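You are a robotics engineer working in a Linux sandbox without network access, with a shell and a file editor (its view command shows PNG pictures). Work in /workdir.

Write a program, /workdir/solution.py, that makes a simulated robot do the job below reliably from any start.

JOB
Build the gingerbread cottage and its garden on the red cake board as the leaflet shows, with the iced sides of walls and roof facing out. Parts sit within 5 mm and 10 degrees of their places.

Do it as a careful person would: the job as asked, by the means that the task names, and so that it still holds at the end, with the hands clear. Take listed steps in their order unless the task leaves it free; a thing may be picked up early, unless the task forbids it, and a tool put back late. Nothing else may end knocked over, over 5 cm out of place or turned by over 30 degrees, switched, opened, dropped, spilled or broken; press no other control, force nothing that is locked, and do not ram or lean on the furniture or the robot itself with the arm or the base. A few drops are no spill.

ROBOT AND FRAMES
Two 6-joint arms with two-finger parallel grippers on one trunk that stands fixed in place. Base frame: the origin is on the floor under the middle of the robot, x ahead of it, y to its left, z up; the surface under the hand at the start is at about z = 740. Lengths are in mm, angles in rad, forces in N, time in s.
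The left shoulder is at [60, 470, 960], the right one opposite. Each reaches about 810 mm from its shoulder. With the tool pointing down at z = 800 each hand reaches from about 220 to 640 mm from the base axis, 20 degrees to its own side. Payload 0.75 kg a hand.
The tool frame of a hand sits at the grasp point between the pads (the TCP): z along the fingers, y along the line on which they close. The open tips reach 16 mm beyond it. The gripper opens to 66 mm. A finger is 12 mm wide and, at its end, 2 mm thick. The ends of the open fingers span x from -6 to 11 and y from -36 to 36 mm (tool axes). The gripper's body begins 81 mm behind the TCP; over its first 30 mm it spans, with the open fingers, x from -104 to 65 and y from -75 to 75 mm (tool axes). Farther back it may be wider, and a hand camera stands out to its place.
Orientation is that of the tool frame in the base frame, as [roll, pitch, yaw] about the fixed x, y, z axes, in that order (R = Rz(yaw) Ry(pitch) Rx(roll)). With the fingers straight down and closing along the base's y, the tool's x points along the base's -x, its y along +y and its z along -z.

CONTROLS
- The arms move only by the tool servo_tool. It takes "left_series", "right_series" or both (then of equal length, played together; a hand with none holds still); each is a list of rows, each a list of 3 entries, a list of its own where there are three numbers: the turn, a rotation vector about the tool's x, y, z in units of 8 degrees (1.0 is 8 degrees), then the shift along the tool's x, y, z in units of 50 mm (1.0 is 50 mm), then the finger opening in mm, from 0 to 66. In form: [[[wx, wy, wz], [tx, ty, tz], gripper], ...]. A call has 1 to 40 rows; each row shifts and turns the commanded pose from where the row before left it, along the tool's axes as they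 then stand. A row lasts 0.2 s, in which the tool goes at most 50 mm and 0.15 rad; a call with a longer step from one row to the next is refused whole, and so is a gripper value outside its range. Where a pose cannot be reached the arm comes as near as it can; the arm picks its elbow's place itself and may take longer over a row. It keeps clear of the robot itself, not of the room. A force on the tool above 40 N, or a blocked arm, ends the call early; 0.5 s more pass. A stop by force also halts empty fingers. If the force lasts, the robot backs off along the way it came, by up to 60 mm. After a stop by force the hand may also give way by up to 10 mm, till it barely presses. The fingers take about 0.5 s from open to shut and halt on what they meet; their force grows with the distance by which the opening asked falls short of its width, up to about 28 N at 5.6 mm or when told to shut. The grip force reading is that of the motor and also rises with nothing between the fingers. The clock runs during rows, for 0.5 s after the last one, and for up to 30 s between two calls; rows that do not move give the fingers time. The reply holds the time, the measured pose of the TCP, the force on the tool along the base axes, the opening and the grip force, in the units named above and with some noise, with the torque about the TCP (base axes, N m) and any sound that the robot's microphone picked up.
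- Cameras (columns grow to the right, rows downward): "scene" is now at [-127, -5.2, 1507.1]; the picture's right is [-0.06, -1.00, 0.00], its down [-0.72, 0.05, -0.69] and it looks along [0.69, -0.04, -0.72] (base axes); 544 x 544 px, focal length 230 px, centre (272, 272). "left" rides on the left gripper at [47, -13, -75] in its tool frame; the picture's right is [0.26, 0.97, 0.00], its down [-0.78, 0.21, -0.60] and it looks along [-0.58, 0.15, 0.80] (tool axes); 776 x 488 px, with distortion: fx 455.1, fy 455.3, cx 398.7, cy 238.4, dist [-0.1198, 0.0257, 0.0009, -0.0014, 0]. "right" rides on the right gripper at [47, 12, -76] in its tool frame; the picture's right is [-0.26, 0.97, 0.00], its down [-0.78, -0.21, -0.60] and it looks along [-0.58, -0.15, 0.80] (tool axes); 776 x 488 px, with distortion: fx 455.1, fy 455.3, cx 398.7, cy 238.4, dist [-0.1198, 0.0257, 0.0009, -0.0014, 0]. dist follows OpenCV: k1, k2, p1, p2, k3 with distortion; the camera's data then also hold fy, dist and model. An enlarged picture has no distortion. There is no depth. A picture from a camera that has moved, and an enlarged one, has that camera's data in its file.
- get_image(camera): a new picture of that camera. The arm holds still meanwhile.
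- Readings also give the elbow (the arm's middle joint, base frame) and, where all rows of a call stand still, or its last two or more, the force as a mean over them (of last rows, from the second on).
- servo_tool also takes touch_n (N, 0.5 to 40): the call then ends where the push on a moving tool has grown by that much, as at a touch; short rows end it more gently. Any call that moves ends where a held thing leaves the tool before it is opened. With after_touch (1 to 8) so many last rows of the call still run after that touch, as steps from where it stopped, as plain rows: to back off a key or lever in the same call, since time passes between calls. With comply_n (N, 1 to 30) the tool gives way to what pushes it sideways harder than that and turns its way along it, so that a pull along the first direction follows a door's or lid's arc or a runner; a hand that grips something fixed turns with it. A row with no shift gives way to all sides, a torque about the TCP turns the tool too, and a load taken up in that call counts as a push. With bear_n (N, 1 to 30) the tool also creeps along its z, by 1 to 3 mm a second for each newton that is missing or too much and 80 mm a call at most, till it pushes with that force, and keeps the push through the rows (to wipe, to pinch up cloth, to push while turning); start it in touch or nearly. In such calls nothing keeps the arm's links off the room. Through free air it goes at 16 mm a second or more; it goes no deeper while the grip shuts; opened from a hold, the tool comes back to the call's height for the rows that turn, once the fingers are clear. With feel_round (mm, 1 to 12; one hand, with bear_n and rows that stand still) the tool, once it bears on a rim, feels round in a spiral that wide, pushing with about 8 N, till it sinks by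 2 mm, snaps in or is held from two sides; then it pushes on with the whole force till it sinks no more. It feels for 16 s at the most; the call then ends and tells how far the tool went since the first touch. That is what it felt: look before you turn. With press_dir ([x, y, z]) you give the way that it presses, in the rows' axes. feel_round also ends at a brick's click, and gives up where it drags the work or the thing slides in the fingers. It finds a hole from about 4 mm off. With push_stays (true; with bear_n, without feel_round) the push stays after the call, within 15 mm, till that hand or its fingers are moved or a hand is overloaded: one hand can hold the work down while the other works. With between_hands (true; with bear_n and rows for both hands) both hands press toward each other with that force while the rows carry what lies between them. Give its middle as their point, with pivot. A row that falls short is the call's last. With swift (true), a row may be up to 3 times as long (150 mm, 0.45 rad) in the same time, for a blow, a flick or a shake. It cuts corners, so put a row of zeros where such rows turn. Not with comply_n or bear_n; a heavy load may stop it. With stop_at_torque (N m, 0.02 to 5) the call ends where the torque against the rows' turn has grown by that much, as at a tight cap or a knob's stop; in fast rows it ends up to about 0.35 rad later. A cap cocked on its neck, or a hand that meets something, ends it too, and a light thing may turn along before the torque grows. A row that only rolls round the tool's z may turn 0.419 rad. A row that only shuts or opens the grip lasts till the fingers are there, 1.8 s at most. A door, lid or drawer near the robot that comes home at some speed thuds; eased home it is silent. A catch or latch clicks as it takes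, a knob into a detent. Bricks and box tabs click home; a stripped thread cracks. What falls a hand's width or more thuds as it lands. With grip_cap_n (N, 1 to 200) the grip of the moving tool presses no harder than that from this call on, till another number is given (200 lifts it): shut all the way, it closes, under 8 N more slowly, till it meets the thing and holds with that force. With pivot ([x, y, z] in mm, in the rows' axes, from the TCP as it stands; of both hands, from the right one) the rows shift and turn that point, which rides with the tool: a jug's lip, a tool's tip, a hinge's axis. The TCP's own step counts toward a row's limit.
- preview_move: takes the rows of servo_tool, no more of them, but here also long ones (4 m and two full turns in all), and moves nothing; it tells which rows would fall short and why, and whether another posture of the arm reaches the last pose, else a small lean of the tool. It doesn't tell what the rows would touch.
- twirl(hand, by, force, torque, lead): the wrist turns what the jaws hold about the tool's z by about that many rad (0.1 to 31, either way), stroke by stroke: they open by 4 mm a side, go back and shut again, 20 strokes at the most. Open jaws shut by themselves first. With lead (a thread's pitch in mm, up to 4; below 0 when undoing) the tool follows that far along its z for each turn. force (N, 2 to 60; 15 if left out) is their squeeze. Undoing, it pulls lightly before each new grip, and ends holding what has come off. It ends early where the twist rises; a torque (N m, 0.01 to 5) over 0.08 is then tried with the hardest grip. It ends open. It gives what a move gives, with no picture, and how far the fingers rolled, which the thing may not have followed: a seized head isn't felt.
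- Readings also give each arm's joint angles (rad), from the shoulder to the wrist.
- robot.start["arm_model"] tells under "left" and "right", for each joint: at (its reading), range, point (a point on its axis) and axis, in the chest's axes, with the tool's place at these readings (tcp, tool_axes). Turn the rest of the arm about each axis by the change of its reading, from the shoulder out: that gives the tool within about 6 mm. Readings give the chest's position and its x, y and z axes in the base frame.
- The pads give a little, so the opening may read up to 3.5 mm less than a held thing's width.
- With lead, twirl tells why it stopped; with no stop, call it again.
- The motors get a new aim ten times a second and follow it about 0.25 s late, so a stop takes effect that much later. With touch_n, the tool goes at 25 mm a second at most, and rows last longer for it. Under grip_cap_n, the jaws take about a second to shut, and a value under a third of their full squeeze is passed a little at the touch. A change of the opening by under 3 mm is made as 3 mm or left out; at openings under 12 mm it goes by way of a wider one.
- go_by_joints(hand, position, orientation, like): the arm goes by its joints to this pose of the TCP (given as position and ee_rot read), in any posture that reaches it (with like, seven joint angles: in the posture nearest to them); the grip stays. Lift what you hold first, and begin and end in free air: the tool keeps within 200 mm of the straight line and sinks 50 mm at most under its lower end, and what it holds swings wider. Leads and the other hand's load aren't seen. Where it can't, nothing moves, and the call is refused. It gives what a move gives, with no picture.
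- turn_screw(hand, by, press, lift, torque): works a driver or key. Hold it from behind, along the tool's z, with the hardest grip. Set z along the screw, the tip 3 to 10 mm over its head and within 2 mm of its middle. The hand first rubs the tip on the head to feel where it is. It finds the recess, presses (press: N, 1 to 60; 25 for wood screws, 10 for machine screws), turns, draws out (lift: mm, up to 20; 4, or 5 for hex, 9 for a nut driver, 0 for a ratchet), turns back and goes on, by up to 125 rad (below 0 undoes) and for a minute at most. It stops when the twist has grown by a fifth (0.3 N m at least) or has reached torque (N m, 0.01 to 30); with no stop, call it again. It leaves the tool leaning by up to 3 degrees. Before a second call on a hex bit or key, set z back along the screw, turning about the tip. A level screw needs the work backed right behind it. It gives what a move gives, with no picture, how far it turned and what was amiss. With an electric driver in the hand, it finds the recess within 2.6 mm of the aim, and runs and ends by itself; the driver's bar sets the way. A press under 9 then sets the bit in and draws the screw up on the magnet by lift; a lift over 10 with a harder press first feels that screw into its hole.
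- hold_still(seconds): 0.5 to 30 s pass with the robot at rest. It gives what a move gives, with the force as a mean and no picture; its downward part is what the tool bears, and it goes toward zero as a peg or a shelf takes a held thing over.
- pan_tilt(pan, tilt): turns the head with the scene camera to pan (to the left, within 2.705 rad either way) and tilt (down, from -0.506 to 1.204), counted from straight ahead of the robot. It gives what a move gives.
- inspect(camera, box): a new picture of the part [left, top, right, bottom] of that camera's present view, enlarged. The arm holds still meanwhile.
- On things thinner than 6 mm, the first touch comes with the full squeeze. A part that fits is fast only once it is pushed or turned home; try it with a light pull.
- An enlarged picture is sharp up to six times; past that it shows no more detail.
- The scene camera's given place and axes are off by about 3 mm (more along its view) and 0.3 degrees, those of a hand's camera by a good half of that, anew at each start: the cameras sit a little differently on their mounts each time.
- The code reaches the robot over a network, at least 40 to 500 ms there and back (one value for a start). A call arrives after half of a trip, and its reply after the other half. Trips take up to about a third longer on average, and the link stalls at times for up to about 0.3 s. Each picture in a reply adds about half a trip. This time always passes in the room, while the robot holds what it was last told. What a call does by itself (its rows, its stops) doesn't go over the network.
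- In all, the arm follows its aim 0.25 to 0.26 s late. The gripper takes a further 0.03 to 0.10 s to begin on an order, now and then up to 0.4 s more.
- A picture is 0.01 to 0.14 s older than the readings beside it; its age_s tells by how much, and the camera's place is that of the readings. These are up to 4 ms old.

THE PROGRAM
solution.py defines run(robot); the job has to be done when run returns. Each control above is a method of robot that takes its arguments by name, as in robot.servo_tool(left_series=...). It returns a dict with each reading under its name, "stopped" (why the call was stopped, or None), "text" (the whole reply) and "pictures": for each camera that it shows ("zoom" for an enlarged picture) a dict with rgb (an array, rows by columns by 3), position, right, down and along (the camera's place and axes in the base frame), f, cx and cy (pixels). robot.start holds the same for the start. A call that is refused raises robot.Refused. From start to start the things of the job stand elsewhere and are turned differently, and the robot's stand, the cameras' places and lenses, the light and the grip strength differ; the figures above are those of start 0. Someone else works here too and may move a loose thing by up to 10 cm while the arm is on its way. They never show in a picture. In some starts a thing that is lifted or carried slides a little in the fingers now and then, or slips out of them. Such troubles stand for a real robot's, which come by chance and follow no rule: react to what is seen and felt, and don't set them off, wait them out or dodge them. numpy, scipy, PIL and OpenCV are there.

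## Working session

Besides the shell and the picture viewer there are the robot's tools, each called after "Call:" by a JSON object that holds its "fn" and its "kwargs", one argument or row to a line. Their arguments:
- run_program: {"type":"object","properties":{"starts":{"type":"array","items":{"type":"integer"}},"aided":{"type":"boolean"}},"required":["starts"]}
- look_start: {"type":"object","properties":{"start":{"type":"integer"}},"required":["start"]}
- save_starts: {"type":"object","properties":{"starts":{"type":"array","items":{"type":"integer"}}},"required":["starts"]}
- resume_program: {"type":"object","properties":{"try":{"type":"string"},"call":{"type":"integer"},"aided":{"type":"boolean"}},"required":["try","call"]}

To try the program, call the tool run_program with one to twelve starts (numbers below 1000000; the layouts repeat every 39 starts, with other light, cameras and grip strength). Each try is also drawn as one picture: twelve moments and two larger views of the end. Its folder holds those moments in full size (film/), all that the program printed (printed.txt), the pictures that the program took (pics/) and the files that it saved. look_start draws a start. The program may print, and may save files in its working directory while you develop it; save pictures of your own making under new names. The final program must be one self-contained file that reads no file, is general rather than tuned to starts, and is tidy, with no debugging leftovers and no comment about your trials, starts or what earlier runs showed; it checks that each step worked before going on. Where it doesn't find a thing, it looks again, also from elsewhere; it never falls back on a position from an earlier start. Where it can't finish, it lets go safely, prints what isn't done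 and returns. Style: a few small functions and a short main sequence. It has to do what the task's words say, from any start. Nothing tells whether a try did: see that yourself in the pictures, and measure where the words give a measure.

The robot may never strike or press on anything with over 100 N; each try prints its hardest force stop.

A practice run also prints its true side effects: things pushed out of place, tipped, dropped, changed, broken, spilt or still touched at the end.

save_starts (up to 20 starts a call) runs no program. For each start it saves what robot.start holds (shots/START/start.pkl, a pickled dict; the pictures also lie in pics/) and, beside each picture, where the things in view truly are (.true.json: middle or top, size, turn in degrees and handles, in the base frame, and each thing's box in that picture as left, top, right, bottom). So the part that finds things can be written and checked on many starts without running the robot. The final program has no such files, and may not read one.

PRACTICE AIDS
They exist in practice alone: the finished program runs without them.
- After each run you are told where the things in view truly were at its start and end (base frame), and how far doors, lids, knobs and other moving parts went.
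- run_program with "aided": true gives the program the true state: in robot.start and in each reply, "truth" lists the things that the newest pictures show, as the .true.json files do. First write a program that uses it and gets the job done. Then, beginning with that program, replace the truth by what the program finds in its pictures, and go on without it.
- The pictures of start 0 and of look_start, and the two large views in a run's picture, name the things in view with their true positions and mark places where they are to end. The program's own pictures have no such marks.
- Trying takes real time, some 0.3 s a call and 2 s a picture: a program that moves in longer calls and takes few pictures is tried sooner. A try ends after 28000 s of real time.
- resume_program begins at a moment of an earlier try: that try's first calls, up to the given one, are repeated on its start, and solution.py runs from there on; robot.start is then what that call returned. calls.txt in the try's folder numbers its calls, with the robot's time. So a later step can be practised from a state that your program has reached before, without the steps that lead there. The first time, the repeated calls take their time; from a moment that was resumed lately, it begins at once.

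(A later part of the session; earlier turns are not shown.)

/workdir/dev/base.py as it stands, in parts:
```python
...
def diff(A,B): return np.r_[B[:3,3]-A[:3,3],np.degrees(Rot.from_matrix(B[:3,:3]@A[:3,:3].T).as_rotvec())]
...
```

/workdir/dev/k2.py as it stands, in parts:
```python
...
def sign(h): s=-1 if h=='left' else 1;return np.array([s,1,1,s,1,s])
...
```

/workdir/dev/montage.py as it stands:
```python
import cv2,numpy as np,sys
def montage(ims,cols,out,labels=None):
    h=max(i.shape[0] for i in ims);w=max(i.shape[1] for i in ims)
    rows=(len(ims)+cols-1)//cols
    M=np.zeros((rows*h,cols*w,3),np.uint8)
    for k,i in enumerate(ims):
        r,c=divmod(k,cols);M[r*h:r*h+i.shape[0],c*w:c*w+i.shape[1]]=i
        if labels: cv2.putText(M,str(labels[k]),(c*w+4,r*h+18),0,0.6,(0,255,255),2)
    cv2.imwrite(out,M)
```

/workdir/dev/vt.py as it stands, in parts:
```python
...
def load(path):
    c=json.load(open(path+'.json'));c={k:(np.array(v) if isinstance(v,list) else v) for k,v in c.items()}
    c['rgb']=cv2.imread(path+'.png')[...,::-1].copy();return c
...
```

View /workdir/tmp/a.png

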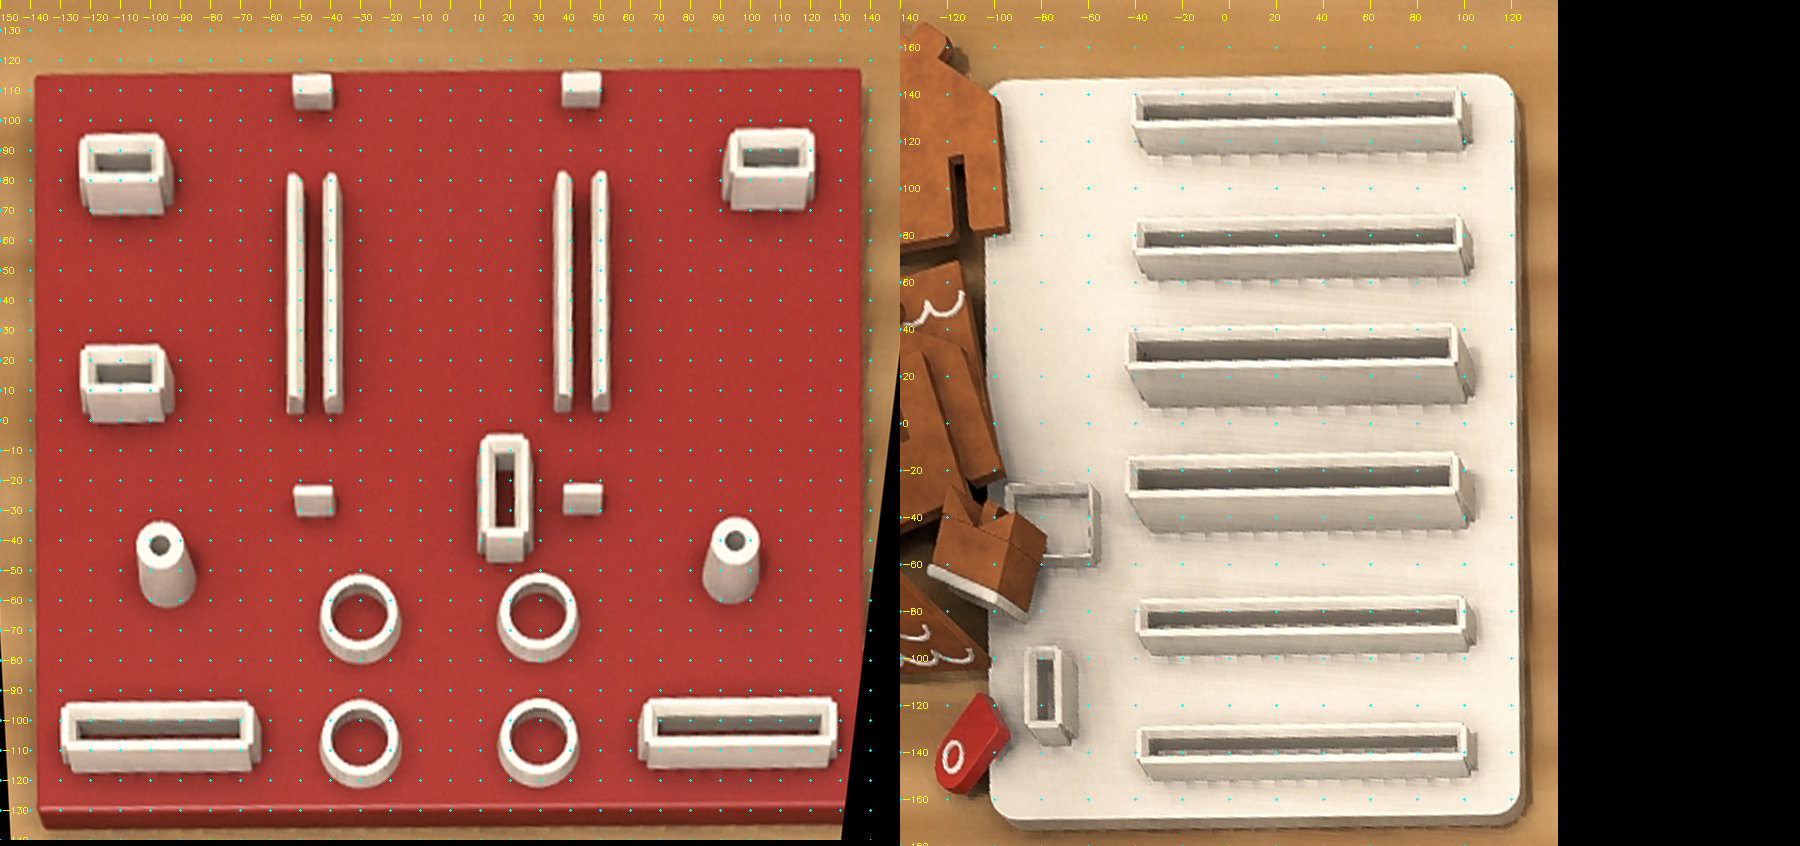

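View /workdir/tmp/b.png

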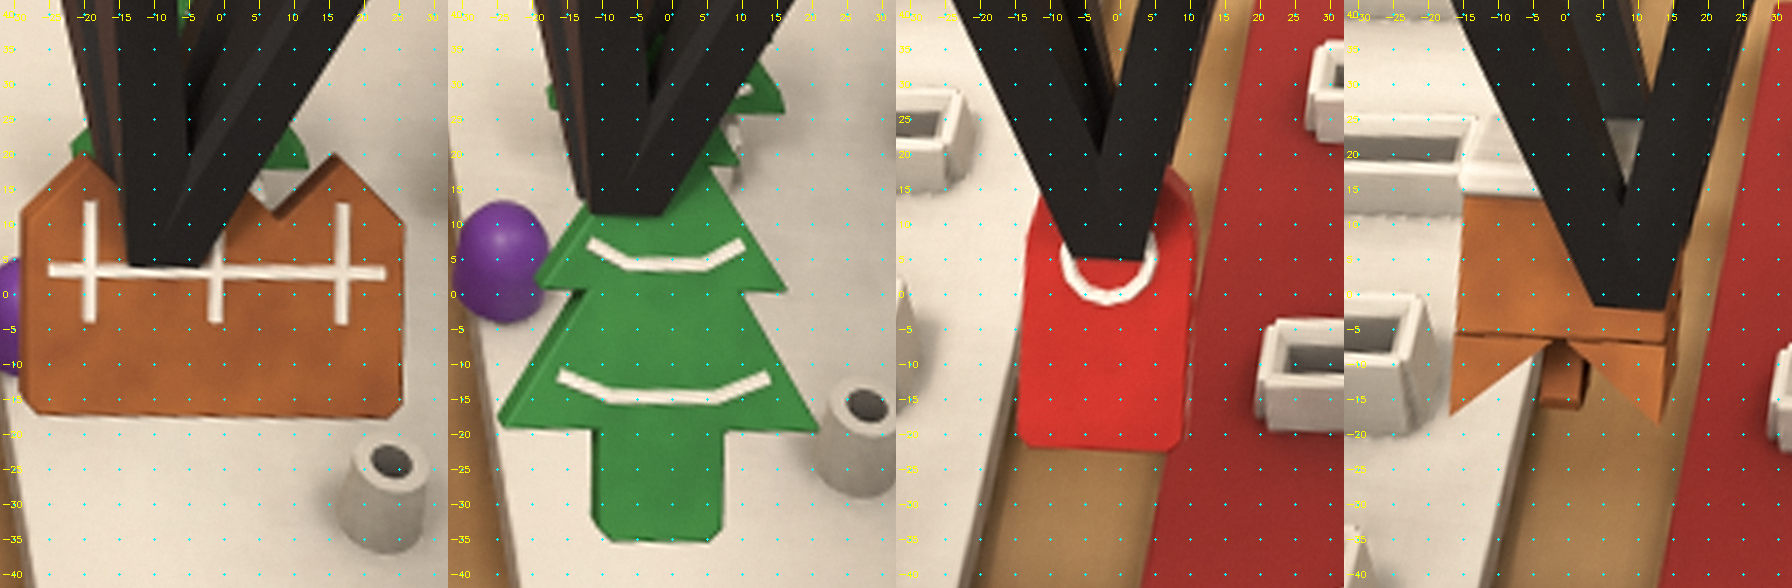

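```bash
mkdir -p /workdir/src; cd /workdir/src; cat > a_geometry.py <<'E'
"""Builds the gingerbread cottage and its garden on the cake board.

The program keeps a model of every thing on the table and fits it to the camera pictures.
Each part is picked, passed between the hands where needed, steered over its place by sight,
eased in and checked. Lengths are in mm, poses are 4 x 4 matrices.
"""
import itertools

import cv2
import numpy as np
from numpy.linalg import inv, norm
from scipy.spatial import cKDTree
from scipy.spatial.transform import Rotation

TABLE = 740.0
PLATE = 12.0
SLOPE = 40.0
X, Y, Z = np.eye(3)


# ---------------------------------------------------------------- poses

def pose(rotation=np.eye(3), position=(0, 0, 0)):
    matrix = np.eye(4)
    matrix[:3, :3], matrix[:3, 3] = rotation, position
    return matrix


def shift(x=0.0, y=0.0, z=0.0):
    return pose(position=(x, y, z))


def turn(axis, degrees):
    return pose(Rotation.from_rotvec(np.radians(degrees) * np.asarray(axis)).as_matrix())


def apply(matrix, points):
    return np.asarray(points, float) @ matrix[:3, :3].T + matrix[:3, 3]


def unit(vectors):
    return vectors / (norm(vectors, axis=-1, keepdims=True) + 1e-12)


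def rotation_vector(matrix):
    return Rotation.from_matrix(matrix[:3, :3]).as_rotvec()


def gap(a, b):
    """Distance in mm and angle in degrees between two poses."""
    return norm(a[:3, 3] - b[:3, 3]), np.degrees(norm(rotation_vector(inv(a) @ b)))


def frame(z, x, position=(0, 0, 0)):
    """The pose with this z axis whose x axis is nearest to x."""
    z = unit(np.asarray(z, float))
    x = unit(x - z * (z @ x))
    return pose(np.column_stack([x, np.cross(z, x), z]), position)


# ---------------------------------------------------------------- arm kinematics

SHOULDER = {'left': np.array([60, 470, 960.0]), 'right': np.array([60, -470, 960.0])}
MIRROR = {'left': np.array([-1, 1, 1, -1, 1, -1]), 'right': np.ones(6)}
UPPER_ARM, FOREARM, HAND = np.array([59.55, 0, 300]), 300.0, 199.8


def spin(axis, angle):
    """Rotation matrices about axis number 0, 1 or 2."""
    i, j = (axis + 1) % 3, (axis + 2) % 3
    matrix = np.zeros(np.shape(angle) + (3, 3))
    matrix[..., axis, axis] = 1
    matrix[..., i, i] = matrix[..., j, j] = np.cos(angle)
    matrix[..., j, i], matrix[..., i, j] = np.sin(angle), -np.sin(angle)
    return matrix


def links(side, joints):
    """Poses of the upper arm, the forearm and the tool."""
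    q = joints * MIRROR[side]
    upper = pose(spin(2, q[0]) @ spin(1, q[1]), SHOULDER[side])
    fore = upper @ pose(spin(1, q[2]) @ spin(2, q[3]), UPPER_ARM)
    return upper, fore, fore @ pose(spin(1, q[4]) @ spin(2, q[5]), FOREARM * Z) @ shift(z=HAND)


def tool_pose(side, joints):
    return links(side, joints)[2]


def joints_for(side, tool):
    """Joint angles for a tool pose or an array of them; NaN where the arm is too short."""
    wrist = tool[..., :3, 3] - HAND * tool[..., :3, 2] - SHOULDER[side]
    upper, crook = norm(UPPER_ARM), np.arctan2(UPPER_ARM[0], UPPER_ARM[2])
    cosine = ((wrist ** 2).sum(-1) - upper ** 2 - FOREARM ** 2) / (2 * upper * FOREARM)
    bend = np.arccos(np.where(abs(cosine) <= 1, cosine, np.nan))
    waist = np.arctan2(wrist[..., 1], wrist[..., 0])
    lean = (np.arctan2(norm(wrist[..., :2], axis=-1), wrist[..., 2]) - crook
            - np.arctan2(FOREARM * np.sin(bend), upper + FOREARM * np.cos(bend)))
    rest = (spin(2, waist) @ spin(1, lean + bend + crook)).swapaxes(-1, -2) @ tool[..., :3, :3]
    hand = [np.arctan2(rest[..., 1, 2], rest[..., 0, 2]), np.arccos(rest[..., 2, 2].clip(-1, 1)),
            np.arctan2(rest[..., 2, 1], -rest[..., 2, 0])]
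    return np.stack([waist, lean, bend + crook] + hand, -1) * MIRROR[side]
E
cat > b_shapes.py <<'E'


# ---------------------------------------------------------------- shapes

WHITE, SHADED, RED, CHERRY = (230, 222, 208), (175, 168, 156), (172, 52, 46), (215, 55, 48)
GINGER, GREEN, WOOD, DARK = (185, 108, 54), (55, 135, 58), (190, 142, 82), (48, 45, 45)
PINK, PURPLE, YELLOW = (230, 90, 135), (110, 42, 155), (225, 168, 35)
UPRIGHT = turn(X, 90)


class Shape:
    """A solid given as faces: (loops of corners, colour), the outer loop counter-clockwise."""

    def __init__(self, faces):
        self.faces = faces
        loops = [(k, loop) for k, (face, _) in enumerate(faces) for loop in face]
        self.face = np.concatenate([[k] * len(loop) for k, loop in loops])
        self.edges = np.concatenate([np.stack([loop, np.roll(loop, -1, 0)], 1) for _, loop in loops])
        self.normals = unit(np.array([np.cross(f[0], np.roll(f[0], -1, 0)).sum(0) for f, _ in faces]))
        self.anchors = np.array([face[0].mean(0) for face, _ in faces])
        self.colours = np.array([colour for _, colour in faces], np.float32)


def moved(matrix, faces):
    return [([apply(matrix, loop) for loop in loops], colour) for loops, colour in faces]


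def level(outline, z):
    return np.column_stack([outline, np.full(len(outline), z)]).astype(float)


def rectangle(x0, x1, y0, y1):
    return np.array([(x0, y0), (x1, y0), (x1, y1), (x0, y1)], float)


def arc(x, y, radius, start=0, end=360, steps=16):
    angles = np.radians(np.linspace(start, end, steps + 1))
    return np.column_stack([x + radius * np.cos(angles), y + radius * np.sin(angles)])


def mirrored(half):
    """A whole outline from its right half, listed upward."""
    return np.array(list(half) + [(-x, y) for x, y in half[::-1] if x], float)


def sleeve(rings, colour):
    return [([np.array([a[i - 1], a[i], b[i], b[i - 1]])], colour)
            for a, b in zip(rings, rings[1:]) for i in range(len(a))]


def loft(rings, colour):
    return sleeve(rings, colour) + [([rings[0][::-1]], colour), ([rings[-1]], colour)]


def prism(outline, z0, z1, colour):
    return loft([level(outline, z0), level(outline, z1)], colour)


def box(x0, x1, y0, y1, z0, z1, colour):
    return prism(rectangle(x0, x1, y0, y1), z0, z1, colour)


def circles(profile):
    return [level(arc(0, 0, radius)[:-1], z) for radius, z in profile]


def collar(foot, top, mouth, bore, height, throat):
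    """A round socket."""
    return (sleeve(circles([(foot, 0), (top, height), (mouth, height)]), WHITE)
            + sleeve(circles([(mouth, height), (bore, throat), (bore, 0)]), SHADED))


def bars(length, span, height, width=p('bar_w', 4.5), bevel=p('bar_b', 2.3)):
    """Two bevelled bars along x with a gap of span between them."""
    near = span / 2
    section = [(near, 0), (near + width, 0), (near + width, height), (near + bevel, height),
               (near, height - p('bar_d', 3))]
    bar = moved(frame(X, Y), prism(section, -length / 2, length / 2, WHITE))
    bar[0] = (bar[0][0], SHADED)
    return bar + moved(turn(Z, 180), bar)


def socket(width, height, depth=6.0, **bar):
    """A frame of bars round a foot that is width along x and depth along y."""
    play, lap = p('play', 1.4), p('lap', 5)
    return (bars(width + play + lap, depth + play, height, **bar)
            + moved(turn(Z, 90), bars(depth + play + lap, width + play, height, **bar)))


def slab(length, width, radius, colour):
    x, y = length / 2 - radius, width / 2 - radius
    corners = [(x, y), (-x, y), (-x, -y), (x, -y)]
    outline = np.vstack([arc(*c, radius, 90 * k, 90 * k + 90, 3) for k, c in enumerate(corners)])
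    return prism(outline, -PLATE, 0, colour)


def cookie(outline, icing, colour=GINGER, holes=(), both_sides=False):
    """A flat part, x across, z up and iced on its -y side."""
    rings = [outline] + [hole[::-1] for hole in holes]
    faces = [([level(r, 3) for r in rings], colour), ([level(r, -3)[::-1] for r in rings], colour)]
    for ring in rings:
        faces += sleeve([level(ring, -3), level(ring, 3)], colour)
    for line in icing:
        line = np.array(line, float)
        beside = unit(np.gradient(line, axis=0)) @ [[0, -1], [1, 0]] * p('ice_w', 0.95)
        band = [([level(np.vstack([line + beside, (line - beside)[::-1]]), 3 + p('ice_h', 0.7))], WHITE)]
        faces += band + (moved(turn(Y, 180), band) if both_sides else [])
    return Shape(moved(UPRIGHT, faces))


def window(x, z, half):
    steps = (-half, 0, half)
    return ([[(x - half, z + d), (x + half, z + d)] for d in steps]
            + [[(x + d, z - half), (x + d, z + half)] for d in steps])


def slot(mouth, end):
    """The outline of a cross-lap slot at x = 45, from its inner to its outer lip."""
    half, lip = p('slot_w', 3.7), mouth + np.sign(end - mouth) * 2
    return [(43 - half, mouth), (45 - half, lip), (45 - half, end), (45 + half, end),
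            (45 + half, lip), (47 + half, mouth)]


PEAK = p('eave', 56) + 65 * np.tan(np.radians(SLOPE))


def wall_shape():
    outline = mirrored([(65, 0), (65, 66)] + slot(66, p('wslot', 32))[::-1])
    x, z, half = p('wwx', 19), p('wwz', 33), p('wwh', 11)
    return cookie(outline, window(x, z, half) + window(-x, z, half))


def gable_shape(with_door):
    a, b, top = p('tab0', 52.4), p('tab1', 36.4), p('tabh', 9.5)
    tab = np.array([(a, 0), (a, top - 2), (a - 2, top), (b + 2, top), (b, top - 2), (b, 0)])
    tab = apply(shift(0, PEAK) @ turn(Z, -SLOPE), level(tab, 0))[:, :2]
    doorway = [(0, p('dw3', 43)), (p('dw1', 9.2), p('dw2', 39.2)), (13, p('dw0', 30)), (13, 0)] if with_door else []
    outline = mirrored(doorway + slot(0, p('gslot', 34)) + [(65, 0), (65, p('eave', 56)), *tab, (0, PEAK)])
    z, r = p('rwz', 77), p('rwr', 10.7)
    icing = [arc(0, z, r), [(-r, z), (r, z)], [(0, z - r), (0, z + r)]]
    r = p('archr', 17)
    arch = [[(r, 2), *arc(0, p('archz', 30), r, 0, 180, 8), (-r, 2)]]
    return cookie(outline, icing + (arch if with_door else window(0, p('gwz', 33), p('gwh', 14))))


def roof_shape():
    x, z = p('notchx', 5.5), p('notchz', 87.2)
    outline = mirrored([(65, 0), (65, 92), (x, 92), (x, z)])
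    h = p('holew', 4.5)
    holes = [rectangle(x - h, x + h, p('hole0', 38.5), p('hole1', 56.8)) for x in (-45, 45)]
    icing = [arc(16 * k - 8 * (count - 1), p('scz', 12.5) + p('scd', 16) * row, p('scr', 7.8), 180, 360, 5)
             for row, count in enumerate((8, 7, 4, 3, 8)) for k in range(count)]
    return cookie(outline, icing, holes=holes)


def door_shape():
    outline = mirrored([(10.5, 0), (12, 1.5), (12, p('do0', 30)), (p('do1', 8.5), p('do2', 38.5)), (0, 42)])
    return cookie(outline, [arc(0, p('doz', 27.5), p('dor', 6))], CHERRY, both_sides=True)


def tree_shape():
    w = p('trw', 9.5)
    outline = mirrored([(w - 3, 0), (w, 3), (w, p('tr0', 16)), (23, p('tr0', 16)), (p('tr1', 11), p('tr2', 36)), (p('tr3', 17.3), p('tr2', 36)),
                        (p('tr4', 6.5), p('tr5', 54)), (p('tr6', 11.5), p('tr5', 54)), (0, 72)])
    icing = [[(-x, z + sag), (-x / 2, z), (x / 2, z), (x, z + sag)]
             for x, z, sag in ((15, p('ga0', 20.7), 3), (11, p('ga1', 39.7), 3), (p('ga3', 6), p('ga2', 57), 2))]
    return cookie(outline, icing, GREEN, both_sides=True)


def fence_shape():
    z = p('fe0', 28)
    outline = mirrored([(25, 0), (27, 2), (27, z), (18, 37), (9, z), (0, 37)])
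    icing = [[(-24, p('fe1', 20.5)), (24, p('fe1', 20.5))]] + [[(x, p('fe2', 13)), (x, p('fe3', 30.5))] for x in (-18, 0, 18)]
    return cookie(outline, icing, both_sides=True)


def chimney_shape():
    x, y, z, top = p('chx', 15), p('chy', 12), p('chz', 11.5), p('chtop', 32.5)
    section = mirrored([(x - z / np.tan(np.radians(SLOPE)), z), (x, 0), (x, top)])
    return Shape(moved(UPRIGHT, prism(section, -y, y, GINGER)) + box(-16, 16, -13, 13, top, 38, WHITE)
                 + box(-p('tox', 3), p('tox', 3), -p('toy', 4), p('toy', 4), p('toz', 0.5), z, GINGER))


def lollipop_shape():
    ball = arc(0, p('ballz', 52.5), p('ballr', 10.4), -76, 76, 6)
    return Shape(loft(circles(ball), PINK) + loft(circles([(p('stick', 2.5), 0), (p('stick', 2.5), 43)]), WHITE))


def gumdrop_shape(colour):
    return Shape(loft(circles([(p('gd0', 8.8), 0), (p('gd1', 9), 4), (p('gd2', 8.5), 11), (p('gd3', 6.7), 16), (p('gd4', 3), 19.3)]), colour))


ACROSS = turn(Z, -90)
HOUSE = shift(p('house', 45))
DOOR_PLACE = shift(p('doorx', -22), p('doory', -18.5))
TREE_PLACES = [shift(x, y) @ ACROSS for x, y in ((p('tx0', 90), p('ty', 110)), (p('tx1', 20), p('ty', 110)), (p('tx0', 90), -p('ty', 110)))]
LOLLIPOP_PLACES = [shift(p('lx', -46), y) for y in (p('ly', 95), -p('ly', 95))]
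FENCE_PLACES = [shift(p('fx', -102), y) @ ACROSS for y in (p('fy', 98), -p('fy', 98))]
RING_PLACES = [shift(x, y) for x in (p('rx0', -62), p('rx1', -105)) for y in (p('ry', 30), -p('ry', 30))]
RACK_SLOTS = [shift(54 * k - 135, p('slots_y', -20)) @ ACROSS for k in range(6)]
RACK_DOOR, RACK_CHIMNEY = shift(-110, p('slots_y', -20) + 110), shift(-35, p('slots_y', -20) + 110) @ ACROSS
TRAY_TREES = [shift(p('ttx', 100), y) @ ACROSS for y in (75, 0, -75)]
TRAY_FENCES = [shift(p('ttx', 100) - 130, y) @ ACROSS for y in (50, -50)]
TRAY_CONES = [shift(p('tcx', 25), y) for y in (p('tcy', 40), -p('tcy', 40))]
TRAY_RINGS = [shift(p('trx', -110), y * p('try', 25)) for y in (-3, -1, 1, 3)]


def spread(places, faces):
    return [face for place in places for face in moved(place, faces)]


def board_shape():
    rails = bars(p('rail_l', 74), 6 + p('play', 1.4), p('rail_h', 7)) + moved(turn(Z, 90), bars(p('stop_l', 13), p('stop_s', 131.4), p('stop_h', 7)))
    return Shape(slab(p('bl', 250), p('bw', 280), 1.5, RED) + spread([HOUSE @ shift(y=45), HOUSE @ shift(y=-45)], rails)
                 + moved(DOOR_PLACE, socket(24, p('door_h', 12))) + spread(TREE_PLACES, socket(2 * p('trw', 9.5), p('tree_h', 14)))
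                 + spread(FENCE_PLACES, socket(54, p('fence_h', 12)))
                 + spread(LOLLIPOP_PLACES, collar(p('c0', 9.7), p('c1', 7.8), p('c2', 3.3), p('c2', 3.3), p('c_h', 16), 15))
                 + spread(RING_PLACES, collar(p('r0', 13.5), p('r1', 13), p('r2', 10.3), p('r3', 10), p('r_h', 6), 2)))


def rack_shape():
    thin = dict(width=p('hw', 3.5), bevel=p('hb', 2))
    holders = [face for place, height in zip(RACK_SLOTS, (p('h0', 12), p('h0', 12), p('h1', 22), p('h1', 22), p('h2', 14), p('h2', 14)))
               for face in moved(place, socket(130, height, **thin))]
    return Shape(slab(p('rl', 320), p('rw', 230), 10, WHITE) + holders + moved(RACK_DOOR, socket(24, p('h3', 12), **thin))
                 + moved(RACK_CHIMNEY, socket(30, p('h4', 5), 24, **thin)))


def tray_shape():
    thin = dict(width=p('hw', 3.5), bevel=p('hb', 2))
    return Shape(slab(p('tl', 280), p('tw', 220), 10, WHITE) + spread(TRAY_TREES, socket(2 * p('trw', 9.5), p('h5', 12), **thin))
                 + spread(TRAY_FENCES, socket(54, p('h6', 12), **thin))
                 + spread(TRAY_CONES, collar(p('tc0', 8), p('tc1', 6.5), 3.3, 3.3, p('tc_h', 16), 15))
                 + spread(TRAY_RINGS, collar(p('tr_0', 12.5), p('tr_0', 12.5), p('tr_1', 10), p('tr_1', 10), p('tr_h', 3), 2)))


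def finger_shape():
    """The finger on the tool's +y side, with its pad at y = 0."""
    sections = [(-68, -20, 20, p('fi6', 3), p('fi7', 20)), (p('fz1', -50), p('fx1', -26), p('fx2', 27), p('fi4', 1), p('fi5', 21)),
                (p('fz2', -41), p('fx3', -27), p('fx4', 31), p('fi4', 1), p('fi5', 21)),
                (p('fz3', -28), p('fx5', -21), p('fx6', 21), p('fi2', 0.7), p('fi3', 16)),
                (p('fz4', 16.5), p('fx7', -2.5), p('fx8', 7.5), p('fi0', 0), p('fi1', 2))]
    return loft([level(rectangle(*section), z) for z, *section in sections], DARK)


def palm_shape(side):
    """The gripper's rail, motor, cameras and wrist."""
    lens = -13 if side == 'left' else 13
    return Shape(box(-20, 20, -75, 75, -93, -68, DARK) + box(-34, 32, -35, 35, -94, -80, DARK)
                 + box(-38, 15, -17, 17, -165, -93, DARK) + box(-114, -38, -22, 22, -134, -92, DARK)
                 + box(30, 64, lens - 9, lens + 9, -91, -77, DARK) + box(-22, 22, -28, 28, -220, -135, DARK))
E
cat > c_vision.py <<'E'


# ---------------------------------------------------------------- the model and its pictures

class Body:
    """A thing in the model; local is its pose in its parent's frame."""

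    def __init__(self, name, shape=None, parent=None, local=np.eye(4), sharp=True):
        self.name, self.shape, self.parent, self.local, self.sharp = name, shape, parent, local, sharp

    @property
    def pose(self):
        return self.parent.pose @ self.local if self.parent else self.local

    def put(self, where, parent):
        self.parent, self.local = parent, inv(parent.pose) @ where if parent else where

    def rides_on(self, other):
        return self is other or (self.parent is not None and self.parent.rides_on(other))

    def twists(self):
        """The body's six freedoms in its own frame, as rows of (shift, turn)."""
        return np.diag([1, 1, 1] + [np.radians(1)] * 3)

    def nudge(self, step):
        self.local = self.local @ pose(Rotation.from_rotvec(np.radians(step[3:])).as_matrix(), step[:3])


def tones(rgb):
    """Brightness and two hues, on a log scale so that their steps ignore the light."""
    mix = np.array([[1, 1, 1], [3, -3, 0], [0, 3, -3]], np.float32) / 3
    return cv2.GaussianBlur(cv2.transform(np.log(rgb + np.float32(25)), mix), (0, 0), 0.9)


def near_clipped(edges, face, near=5.0):
    """Cuts the faces' edges at a plane just ahead of the camera."""
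    behind = edges[:, :, 2] < near
    cut = behind[:, 0] != behind[:, 1]
    a, b = edges[cut, 0], edges[cut, 1]
    crossings = a + (b - a) * ((near - a[:, 2]) / (b[:, 2] - a[:, 2]))[:, None]
    stubs = np.stack([np.where(behind[cut, :1], b, a), crossings], 1)
    whole = ~behind.any(1)
    return (np.concatenate([edges[whole], stubs, crossings.reshape(-1, 2, 3)]),
            np.concatenate([face[whole], face[cut], face[cut][::2]]))


def runs(starts, counts):
    """For ranges of integers: which range each member belongs to, and the members."""
    which = np.repeat(np.arange(len(counts)), counts)
    return which, np.arange(len(which)) + (starts - np.cumsum(counts) + counts)[which]


def rasterise(corners, face, planes, width, height):
    """The nearest face at each pixel, as nearness * 2 ** 16 + its number + 1."""
    (u0, v0), (u1, v1) = corners.transpose(1, 2, 0)
    top, bottom = np.ceil(np.sort([v0, v1], 0) - 0.5).clip(0, height).astype(int)
    edge, row = runs(top, bottom - top)
    column = np.ceil(u0[edge] + (row + 0.5 - v0[edge]) * (u1 - u0)[edge] / (v1 - v0)[edge] - 0.5)
    crossings = np.sort((face[edge] * height + row) * (width + 1) + column.clip(0, width).astype(int))
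    line, first = np.divmod(crossings[::2], width + 1)
    span, column = runs(first, crossings[1::2] - crossings[::2])
    face, row = np.divmod(line, height)
    a, b, c = planes[face].T * 1e9
    nearness = (a[span] * column + (a / 2 + b * (row + 0.5) + c)[span]).astype(int)
    keys = np.zeros(height * width, int)
    np.maximum.at(keys, (row * width)[span] + column, (nearness << 16) + (face + 1)[span])
    return keys.reshape(height, width)


class View:
    """A picture together with the body of the camera that took it."""

    def __init__(self, camera, picture):
        self.camera, self.rgb = camera, picture['rgb']
        self.focal, self.centre = picture['f'], np.array([picture['cx'], picture['cy']])
        self.size = np.array(self.rgb.shape[1::-1]) // 8 * 8
        self.rgb = self.rgb[:self.size[1], :self.size[0]]

    def pixels(self, points):
        local = apply(inv(self.camera.pose), points)
        return local[..., :2] / local[..., 2:] * self.focal + self.centre

    def rays(self, pixels):
        """Directions to these pixels, one unit long along the camera's axis."""
        slopes = (np.asarray(pixels, float) - self.centre) / self.focal
        return np.concatenate([slopes, np.ones_like(slopes[..., :1])], -1) @ self.camera.pose[:3, :3].T

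    def at_height(self, pixels, z):
        eye, rays = self.camera.pose[:3, 3], self.rays(pixels)
        return eye + rays * ((z - eye[2]) / rays[..., 2:])

    def render(self, bodies, scale):
        """The model as this camera sees it: depth keys, and each face's colour and owner."""
        seen_from = inv(self.camera.pose)
        edges, faces, planes, colours, owners = [], [], [], [[WOOD]], [-1]
        for number, body in enumerate(bodies):
            shape, world = body.shape, body.pose
            local = seen_from @ world
            normals = shape.normals @ local[:3, :3].T
            offsets = (normals * apply(local, shape.anchors)).sum(1)
            front = (offsets < -1e-3)[shape.face]
            edges.append(apply(local, shape.edges[front]))
            faces.append(shape.face[front] + len(owners) - 1)
            planes.append(normals / np.minimum(offsets, -1e-3)[:, None])
            colours.append(shape.colours * (0.78 + 0.22 * shape.normals @ world[2, :3])[:, None])
            owners += [number] * len(normals)
        edges, faces = near_clipped(np.concatenate(edges), np.concatenate(faces))
        focal, (cx, cy) = self.focal / scale, self.centre / scale
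        planes = np.concatenate(planes) @ np.array([[1, 0, -cx], [0, 1, -cy], [0, 0, focal]]) / focal
        keys = rasterise(edges[..., :2] / edges[..., 2:] * focal + (cx, cy), faces, planes, *self.size // scale)
        return keys, np.concatenate(colours).astype(np.float32), np.array(owners)


class Outline:
    """Points on the model's visible edges in one view, to be matched with its picture."""

    def __init__(self, view, bodies, scale, most=260):
        keys, colours, owners = view.render(bodies, scale // 2)
        size = tuple(view.size // scale)
        drawn = cv2.resize(colours[keys & 0xFFFF], size, interpolation=cv2.INTER_AREA)
        self.drawn = tones(drawn)
        self.real = tones(cv2.resize(view.rgb, size, interpolation=cv2.INTER_AREA))
        nearest = cv2.dilate(keys.astype(float), np.ones((5, 5)))[::2, ::2].astype(int)
        slopes = np.stack(np.gradient(self.drawn, axis=(1, 0)), 2)
        owner = owners[nearest & 0xFFFF]
        on_edge = (slopes ** 2).sum((2, 3)) > 0.05 ** 2
        on_edge &= cv2.morphologyEx((keys & 0xFFFF).astype(np.uint16), cv2.MORPH_GRADIENT,
                                    np.ones((2, 2)))[1::2, 1::2] > 0
        on_edge &= np.array([body.sharp for body in bodies] + [False])[owner]
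        on_edge[:4], on_edge[-4:], on_edge[:, :4], on_edge[:, -4:] = False, False, False, False
        rows, columns = np.nonzero(on_edge)
        crowd = np.bincount(owner[rows, columns], minlength=1)[owner[rows, columns]]
        keep = np.random.random(len(rows)) * crowd < most * np.sqrt(crowd / most).clip(1)
        rows, columns = rows[keep], columns[keep]
        self.view, self.bodies, self.scale, self.owner = view, bodies, scale, owner[rows, columns]
        self.spots = np.column_stack([columns, rows]).astype(np.float32)
        self.slopes = slopes[rows, columns]
        self.normals = np.linalg.eigh(self.slopes @ self.slopes.swapaxes(1, 2))[1][..., 1]
        self.depths = 1e9 / (nearest[rows, columns] >> 16)

    def flow(self, free):
        """How far each point moves in the picture for one sigma of each freedom."""
        camera = self.view.camera.pose
        rays = self.view.rays((self.spots + 0.5) * self.scale)
        points, slopes = camera[:3, 3] + rays * self.depths[:, None], rays @ camera[:3, :2]
        columns = []
        for node, sigma in free.items():
            rides = np.array([body.rides_on(node) for body in self.bodies], float)[self.owner]
            rides -= self.view.camera.rides_on(node)
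            twists, at = node.twists() * np.array(sigma)[:, None], node.pose
            motion = twists[:, :3] + np.cross(twists[:, 3:], apply(inv(at), points)[:, None])
            motion = motion @ (at[:3, :3].T @ camera[:3, :3]) * (rides / self.depths)[:, None, None]
            columns.append(motion[..., :2] - motion[..., 2:] * slopes[:, None])
        return np.concatenate(columns, 1) * self.view.focal / self.scale

    def profiles(self, image, reach):
        line = self.spots[:, None] + np.arange(-reach, reach + 1, dtype=np.float32)[:, None] * self.normals[:, None]
        return np.diff(cv2.remap(image, line, None, cv2.INTER_LINEAR, borderMode=cv2.BORDER_REPLICATE), axis=1)

    def likeness(self, reach):
        """For each point and each shift across its edge, the match from -1 to 1."""
        if not len(self.spots):
            return np.zeros((0, 2 * reach + 1))
        drawn = self.profiles(self.drawn, 3) * np.hanning(8)[1:-1, None]
        real = np.lib.stride_tricks.sliding_window_view(self.profiles(self.real, reach + 3), 6, 1)
        real = real * np.hanning(8)[1:-1]
        return (2 * np.einsum('nkc,nsck->ns', drawn, real)
                / ((drawn ** 2).sum((1, 2))[:, None] + (real ** 2).sum((2, 3)) + 0.002))

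    def scorer(self, flow):
        """A function that rates many trial steps by the edges that they bring into line."""
        flow = flow.astype(np.float32)
        moving = np.nonzero(abs(flow).max((1, 2)) > 0.02)[0]
        use = moving[::len(moving) // 250 + 1]
        real = np.stack(np.gradient(self.real, axis=(1, 0)), 2).reshape(*self.real.shape[:2], 6)
        real, drawn = np.pad(real, ((1, 1), (1, 1), (0, 0))), self.slopes[use].reshape(-1, 6)
        limit, power = np.array(real.shape[1::-1]) - 1, (drawn ** 2).sum(1) + 0.001

        def score(steps):
            spots = self.spots[use] + np.tensordot(steps.astype(np.float32), flow[use], (1, 1)) + 1.5
            spots = spots.clip(0, limit).astype(int)
            found = real.reshape(-1, 6).take(spots[..., 1] * real.shape[1] + spots[..., 0], 0)
            match = 2 * np.einsum('knc,nc->kn', found, drawn) / (np.einsum('knc,knc->kn', found, found) + power)
            return (match.clip(0) ** 2).sum(1) * len(moving) / max(len(use), 1)
        return score


def rough_step(outlines, free, offset):
    """Searches the freedoms of each body in turn, widely at first and then round the best trials."""
    step = np.zeros(len(offset))
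    flows = [outline.flow(free) for outline in outlines]
    for k in range(len(free)):
        own, scorers = slice(6 * k, 6 * k + 6), []
        for outline, flow in zip(outlines, flows):
            scorers.append(outline.scorer(flow[:, own]))
        best = np.zeros((1, 6))
        for width, count in ((1.2, 700), (0.4, 250), (0.2, 200), (0.1, 150), (0.05, 100)):
            trials = best[np.arange(count) % len(best)]
            trials = np.vstack([best, trials + width * np.random.randn(count, 6)])
            merit = sum(score(trials) for score in scorers) - 0.5 * ((trials + offset[own]) ** 2).sum(1)
            best = trials[np.argsort(-merit)[:count // 30]]
        step[own] = best[0]
        for outline, flow in zip(outlines, flows):
            outline.spots = outline.spots + np.tensordot(flow[:, own], best[0], (1, 0)).astype(np.float32)
    return step


def fine_step(outlines, free, offset, reach):
    """Robust least squares on the edges' shifts. Gives the step, each point's match and the information."""
    rates = np.concatenate([np.einsum('nkd,nd->nk', o.flow(free), o.normals) for o in outlines])
    curves = np.concatenate([o.likeness(reach) for o in outlines])
    shifts, rows, step = np.arange(-reach, reach + 1), np.arange(len(rates)), np.zeros(len(offset))
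    for window in np.geomspace(reach / 1.5, 0.7, 7):
        expected = rates @ step
        peak = (curves - 0.15 * ((shifts - expected[:, None]) / (window + 1)) ** 2)[:, 1:-1].argmax(1) + 1
        before, match, after = (curves[rows, peak + d] for d in (-1, 0, 1))
        found = shifts[peak] + ((after - before) / (2 * (2 * match - before - after).clip(0.02))).clip(-1, 1)
        match = match * np.exp(-0.5 * ((found - expected) / (1.3 * window)) ** 2)
        weights = (match - 0.3).clip(0)
        information = rates.T * weights @ rates + np.eye(len(step))
        step = np.linalg.solve(information, rates.T @ (weights * found) - offset)
    return step, match, information


class Fit:
    """Moves the free bodies, each within its six sigmas, till the model matches the views."""

    def __init__(self, views, bodies, free, rough=(8, 4), fine=((4, 5), (2, 5), (2, 3))):
        self.sigmas, self.offset = np.concatenate(list(free.values())), np.zeros(6 * len(free))
        self.nodes = list(free)
        for scale in rough:
            self.advance(rough_step([Outline(v, bodies, scale) for v in views], free, self.offset))
        for scale, reach in fine:
            self.outlines = [Outline(v, bodies, scale) for v in views]
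            step, self.matches, information = fine_step(self.outlines, free, self.offset, reach)
            self.advance(step)
        self.bodies, self.owners = bodies, np.concatenate([o.owner for o in self.outlines])
        self.covariance = inv(information) * np.outer(self.sigmas, self.sigmas)

    def advance(self, step):
        self.offset += step
        for node, part in zip(self.nodes, (step * self.sigmas).reshape(-1, 6)):
            node.nudge(part)

    def support(self, body):
        """The share of the body's visible edge points that the pictures bear out, and their number."""
        matches = self.matches[self.owners == self.bodies.index(body)]
        return (matches > 0.55).sum() / max(len(matches), 1), len(matches)
E
cd /workdir; cat > dev/lib.py <<'E'
# loads src/*.py into one namespace with tunable parameters
import glob,json,os,sys,pickle,time
import numpy as np,cv2
sys.path.insert(0,'/workdir/dev')
from montage import montage
from vt import load,tagged
PF='/workdir/dev/params.json'
PARAMS=json.load(open(PF)) if os.path.exists(PF) else {}
DEFAULTS={}
def p(name,v): DEFAULTS.setdefault(name,v);return PARAMS.get(name,v)
def source(which='abcdefgh'): return ''.join(open(f).read() for f in sorted(glob.glob('/workdir/src/*.py')) if os.path.basename(f)[0] in which)
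def use(ns,which='abc'): ns['p']=p;exec(compile(source(which),'src','exec'),ns)
def campose(c): 
    M=np.eye(4);U,_,V=np.linalg.svd(np.array([c['right'],c['down'],c['along']]).T);M[:3,:3]=U@V;M[:3,3]=c['position'];return M
def overlay(view,bodies,zoom=1,crop=None):
    import copy
    v=copy.copy(view);v.focal=view.focal*zoom;v.centre=view.centre*zoom;v.size=view.size*zoom
    keys,colours,owners=v.render(bodies,1);c=colours[keys&0xFFFF]
    im=cv2.resize(view.rgb,None,fx=zoom,fy=zoom,interpolation=cv2.INTER_CUBIC)[...,::-1].copy()
    o=owners[keys&0xFFFF]
    e=np.zeros(keys.shape,bool);e[:-1]|=(np.abs(c[1:]-c[:-1]).max(2)>14)|(o[1:]!=o[:-1]);e[:,:-1]|=(np.abs(c[:,1:]-c[:,:-1]).max(2)>14)|(o[:,1:]!=o[:,:-1])
    im[e]=(im[e]*.3+np.array([255,255,0])*.7).astype(np.uint8)
    return im
E
cat > tmp/t1.py <<'E'
import sys;sys.path.insert(0,'dev')
from lib import *
use(globals())
np.set_printoptions(precision=2,suppress=True,linewidth=200)
P='runs/004_start28/pics/'
cs=[load(P+k+'_zoom') for k in('004','005','006')]
cam=Body('cam',local=campose(cs[0]))
board=Body('board',board_shape(),local=shift(435,15,752));rack=Body('rack',rack_shape(),local=shift(425,300,752));tray=Body('tray',tray_shape(),local=shift(395,-275,752))
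B=[board,rack,tray]
for s,pl in zip([wall_shape()]*2+[roof_shape()]*2+[gable_shape(1),gable_shape(0),door_shape(),chimney_shape()],RACK_SLOTS+[RACK_DOOR,RACK_CHIMNEY]): B.append(Body('p',s,rack,pl))
for s,pl in zip([tree_shape()]*3+[fence_shape()]*2,TRAY_TREES+TRAY_FENCES): B.append(Body('p',s,tray,pl))
V=[View(cam,c) for c in cs]
t=time.time();V[0].render(B,1);print('render',time.time()-t)
t=time.time();Outline(V[1],B,2);print('outline',time.time()-t)
t=time.time()
f=Fit(V,B,{board:[5,5,.01,.01,.01,2],rack:[5,5,.01,.01,.01,2],tray:[5,5,.01,.01,.01,2],cam:[2,2,5,.3,.3,.3]});print(time.time()-t)
for b in B: print(b.name,b.pose[:3,3],f.support(b))
print(inv(campose(cs[0]))@cam.pose)
montage([overlay(v,B) for v in V],3,'tmp/a.png')
E
python tmp/t1.py
```

```text
Traceback (most recent call last):
  File "/workdir/tmp/t1.py", line 8, in <module>
    board=Body('board',board_shape(),local=shift(435,15,752));rack=Body('rack',rack_shape(),local=shift(425,300,752));tray=Body('tray',tray_shape(),local=shift(395,-275,752))
                                                                               ~~~~~~~~~~^^
  File "src", line 326, in rack_shape
TypeError: socket() got multiple values for argument 'width'
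```

View /workdir/tmp/a.png

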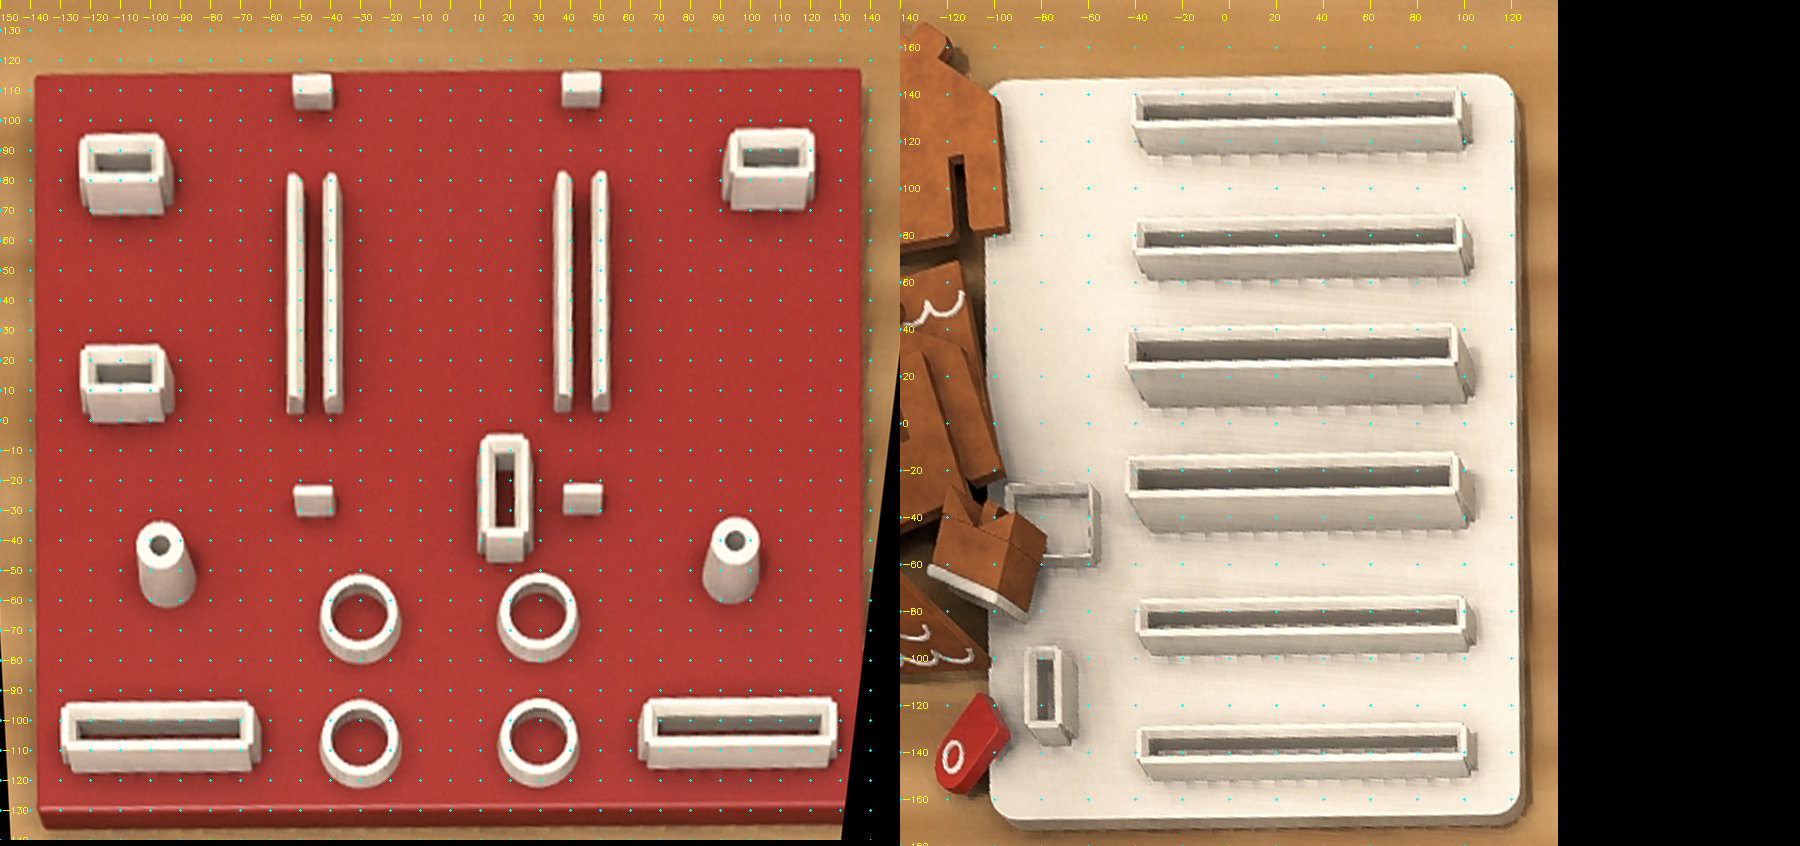

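```bash
cd /workdir; sed -i "s/def bars(length, span, height, width=/def bars(length, span, height, thick=/; s/(near + width, 0), (near + width, height)/(near + thick, 0), (near + thick, height)/; s/thin = dict(width=/thin = dict(thick=/" src/b_shapes.py; rm tmp/a.png; python tmp/t1.py
```

```text
render 0.009051322937011719
outline 0.01738119125366211
0.3223121166229248
board [433.43  16.75 752.  ] (np.float64(0.6824368114063513), 1543)
rack [424.76 302.42 752.  ] (np.float64(0.36155202821869487), 567)
tray [ 394.59 -273.63  752.  ] (np.float64(0.1883495145631068), 515)
p [289.73 282.61 752.  ] (np.float64(0.814935064935065), 308)
p [343.73 282.54 752.  ] (np.float64(0.8096774193548387), 310)
p [397.73 282.46 752.  ] (np.float64(0.5361930294906166), 373)
p [451.73 282.39 752.  ] (np.float64(0.6016949152542372), 354)
p [505.73 282.31 752.  ] (np.float64(0.7258687258687259), 259)
p [559.73 282.24 752.  ] (np.float64(0.8284671532846716), 274)
p [314.88 392.58 752.  ] (np.float64(0.8208955223880597), 67)
p [389.88 392.47 752.  ] (np.float64(0.8018867924528302), 106)
p [ 494.63 -198.69  752.  ] (np.float64(0.959731543624161), 149)
p [ 494.59 -273.69  752.  ] (np.float64(0.9539473684210527), 152)
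p [ 494.55 -348.69  752.  ] (np.float64(0.9444444444444444), 144)
p [ 364.61 -223.62  752.  ] (np.float64(0.9496402877697842), 139)
p [ 364.56 -323.62  752.  ] (np.float64(0.926829268292683), 123)
[[ 1.   -0.01 -0.    0.85]
 [ 0.01  1.    0.   -1.18]
 [ 0.   -0.    1.   -7.07]
 [ 0.    0.    0.    1.  ]]
```

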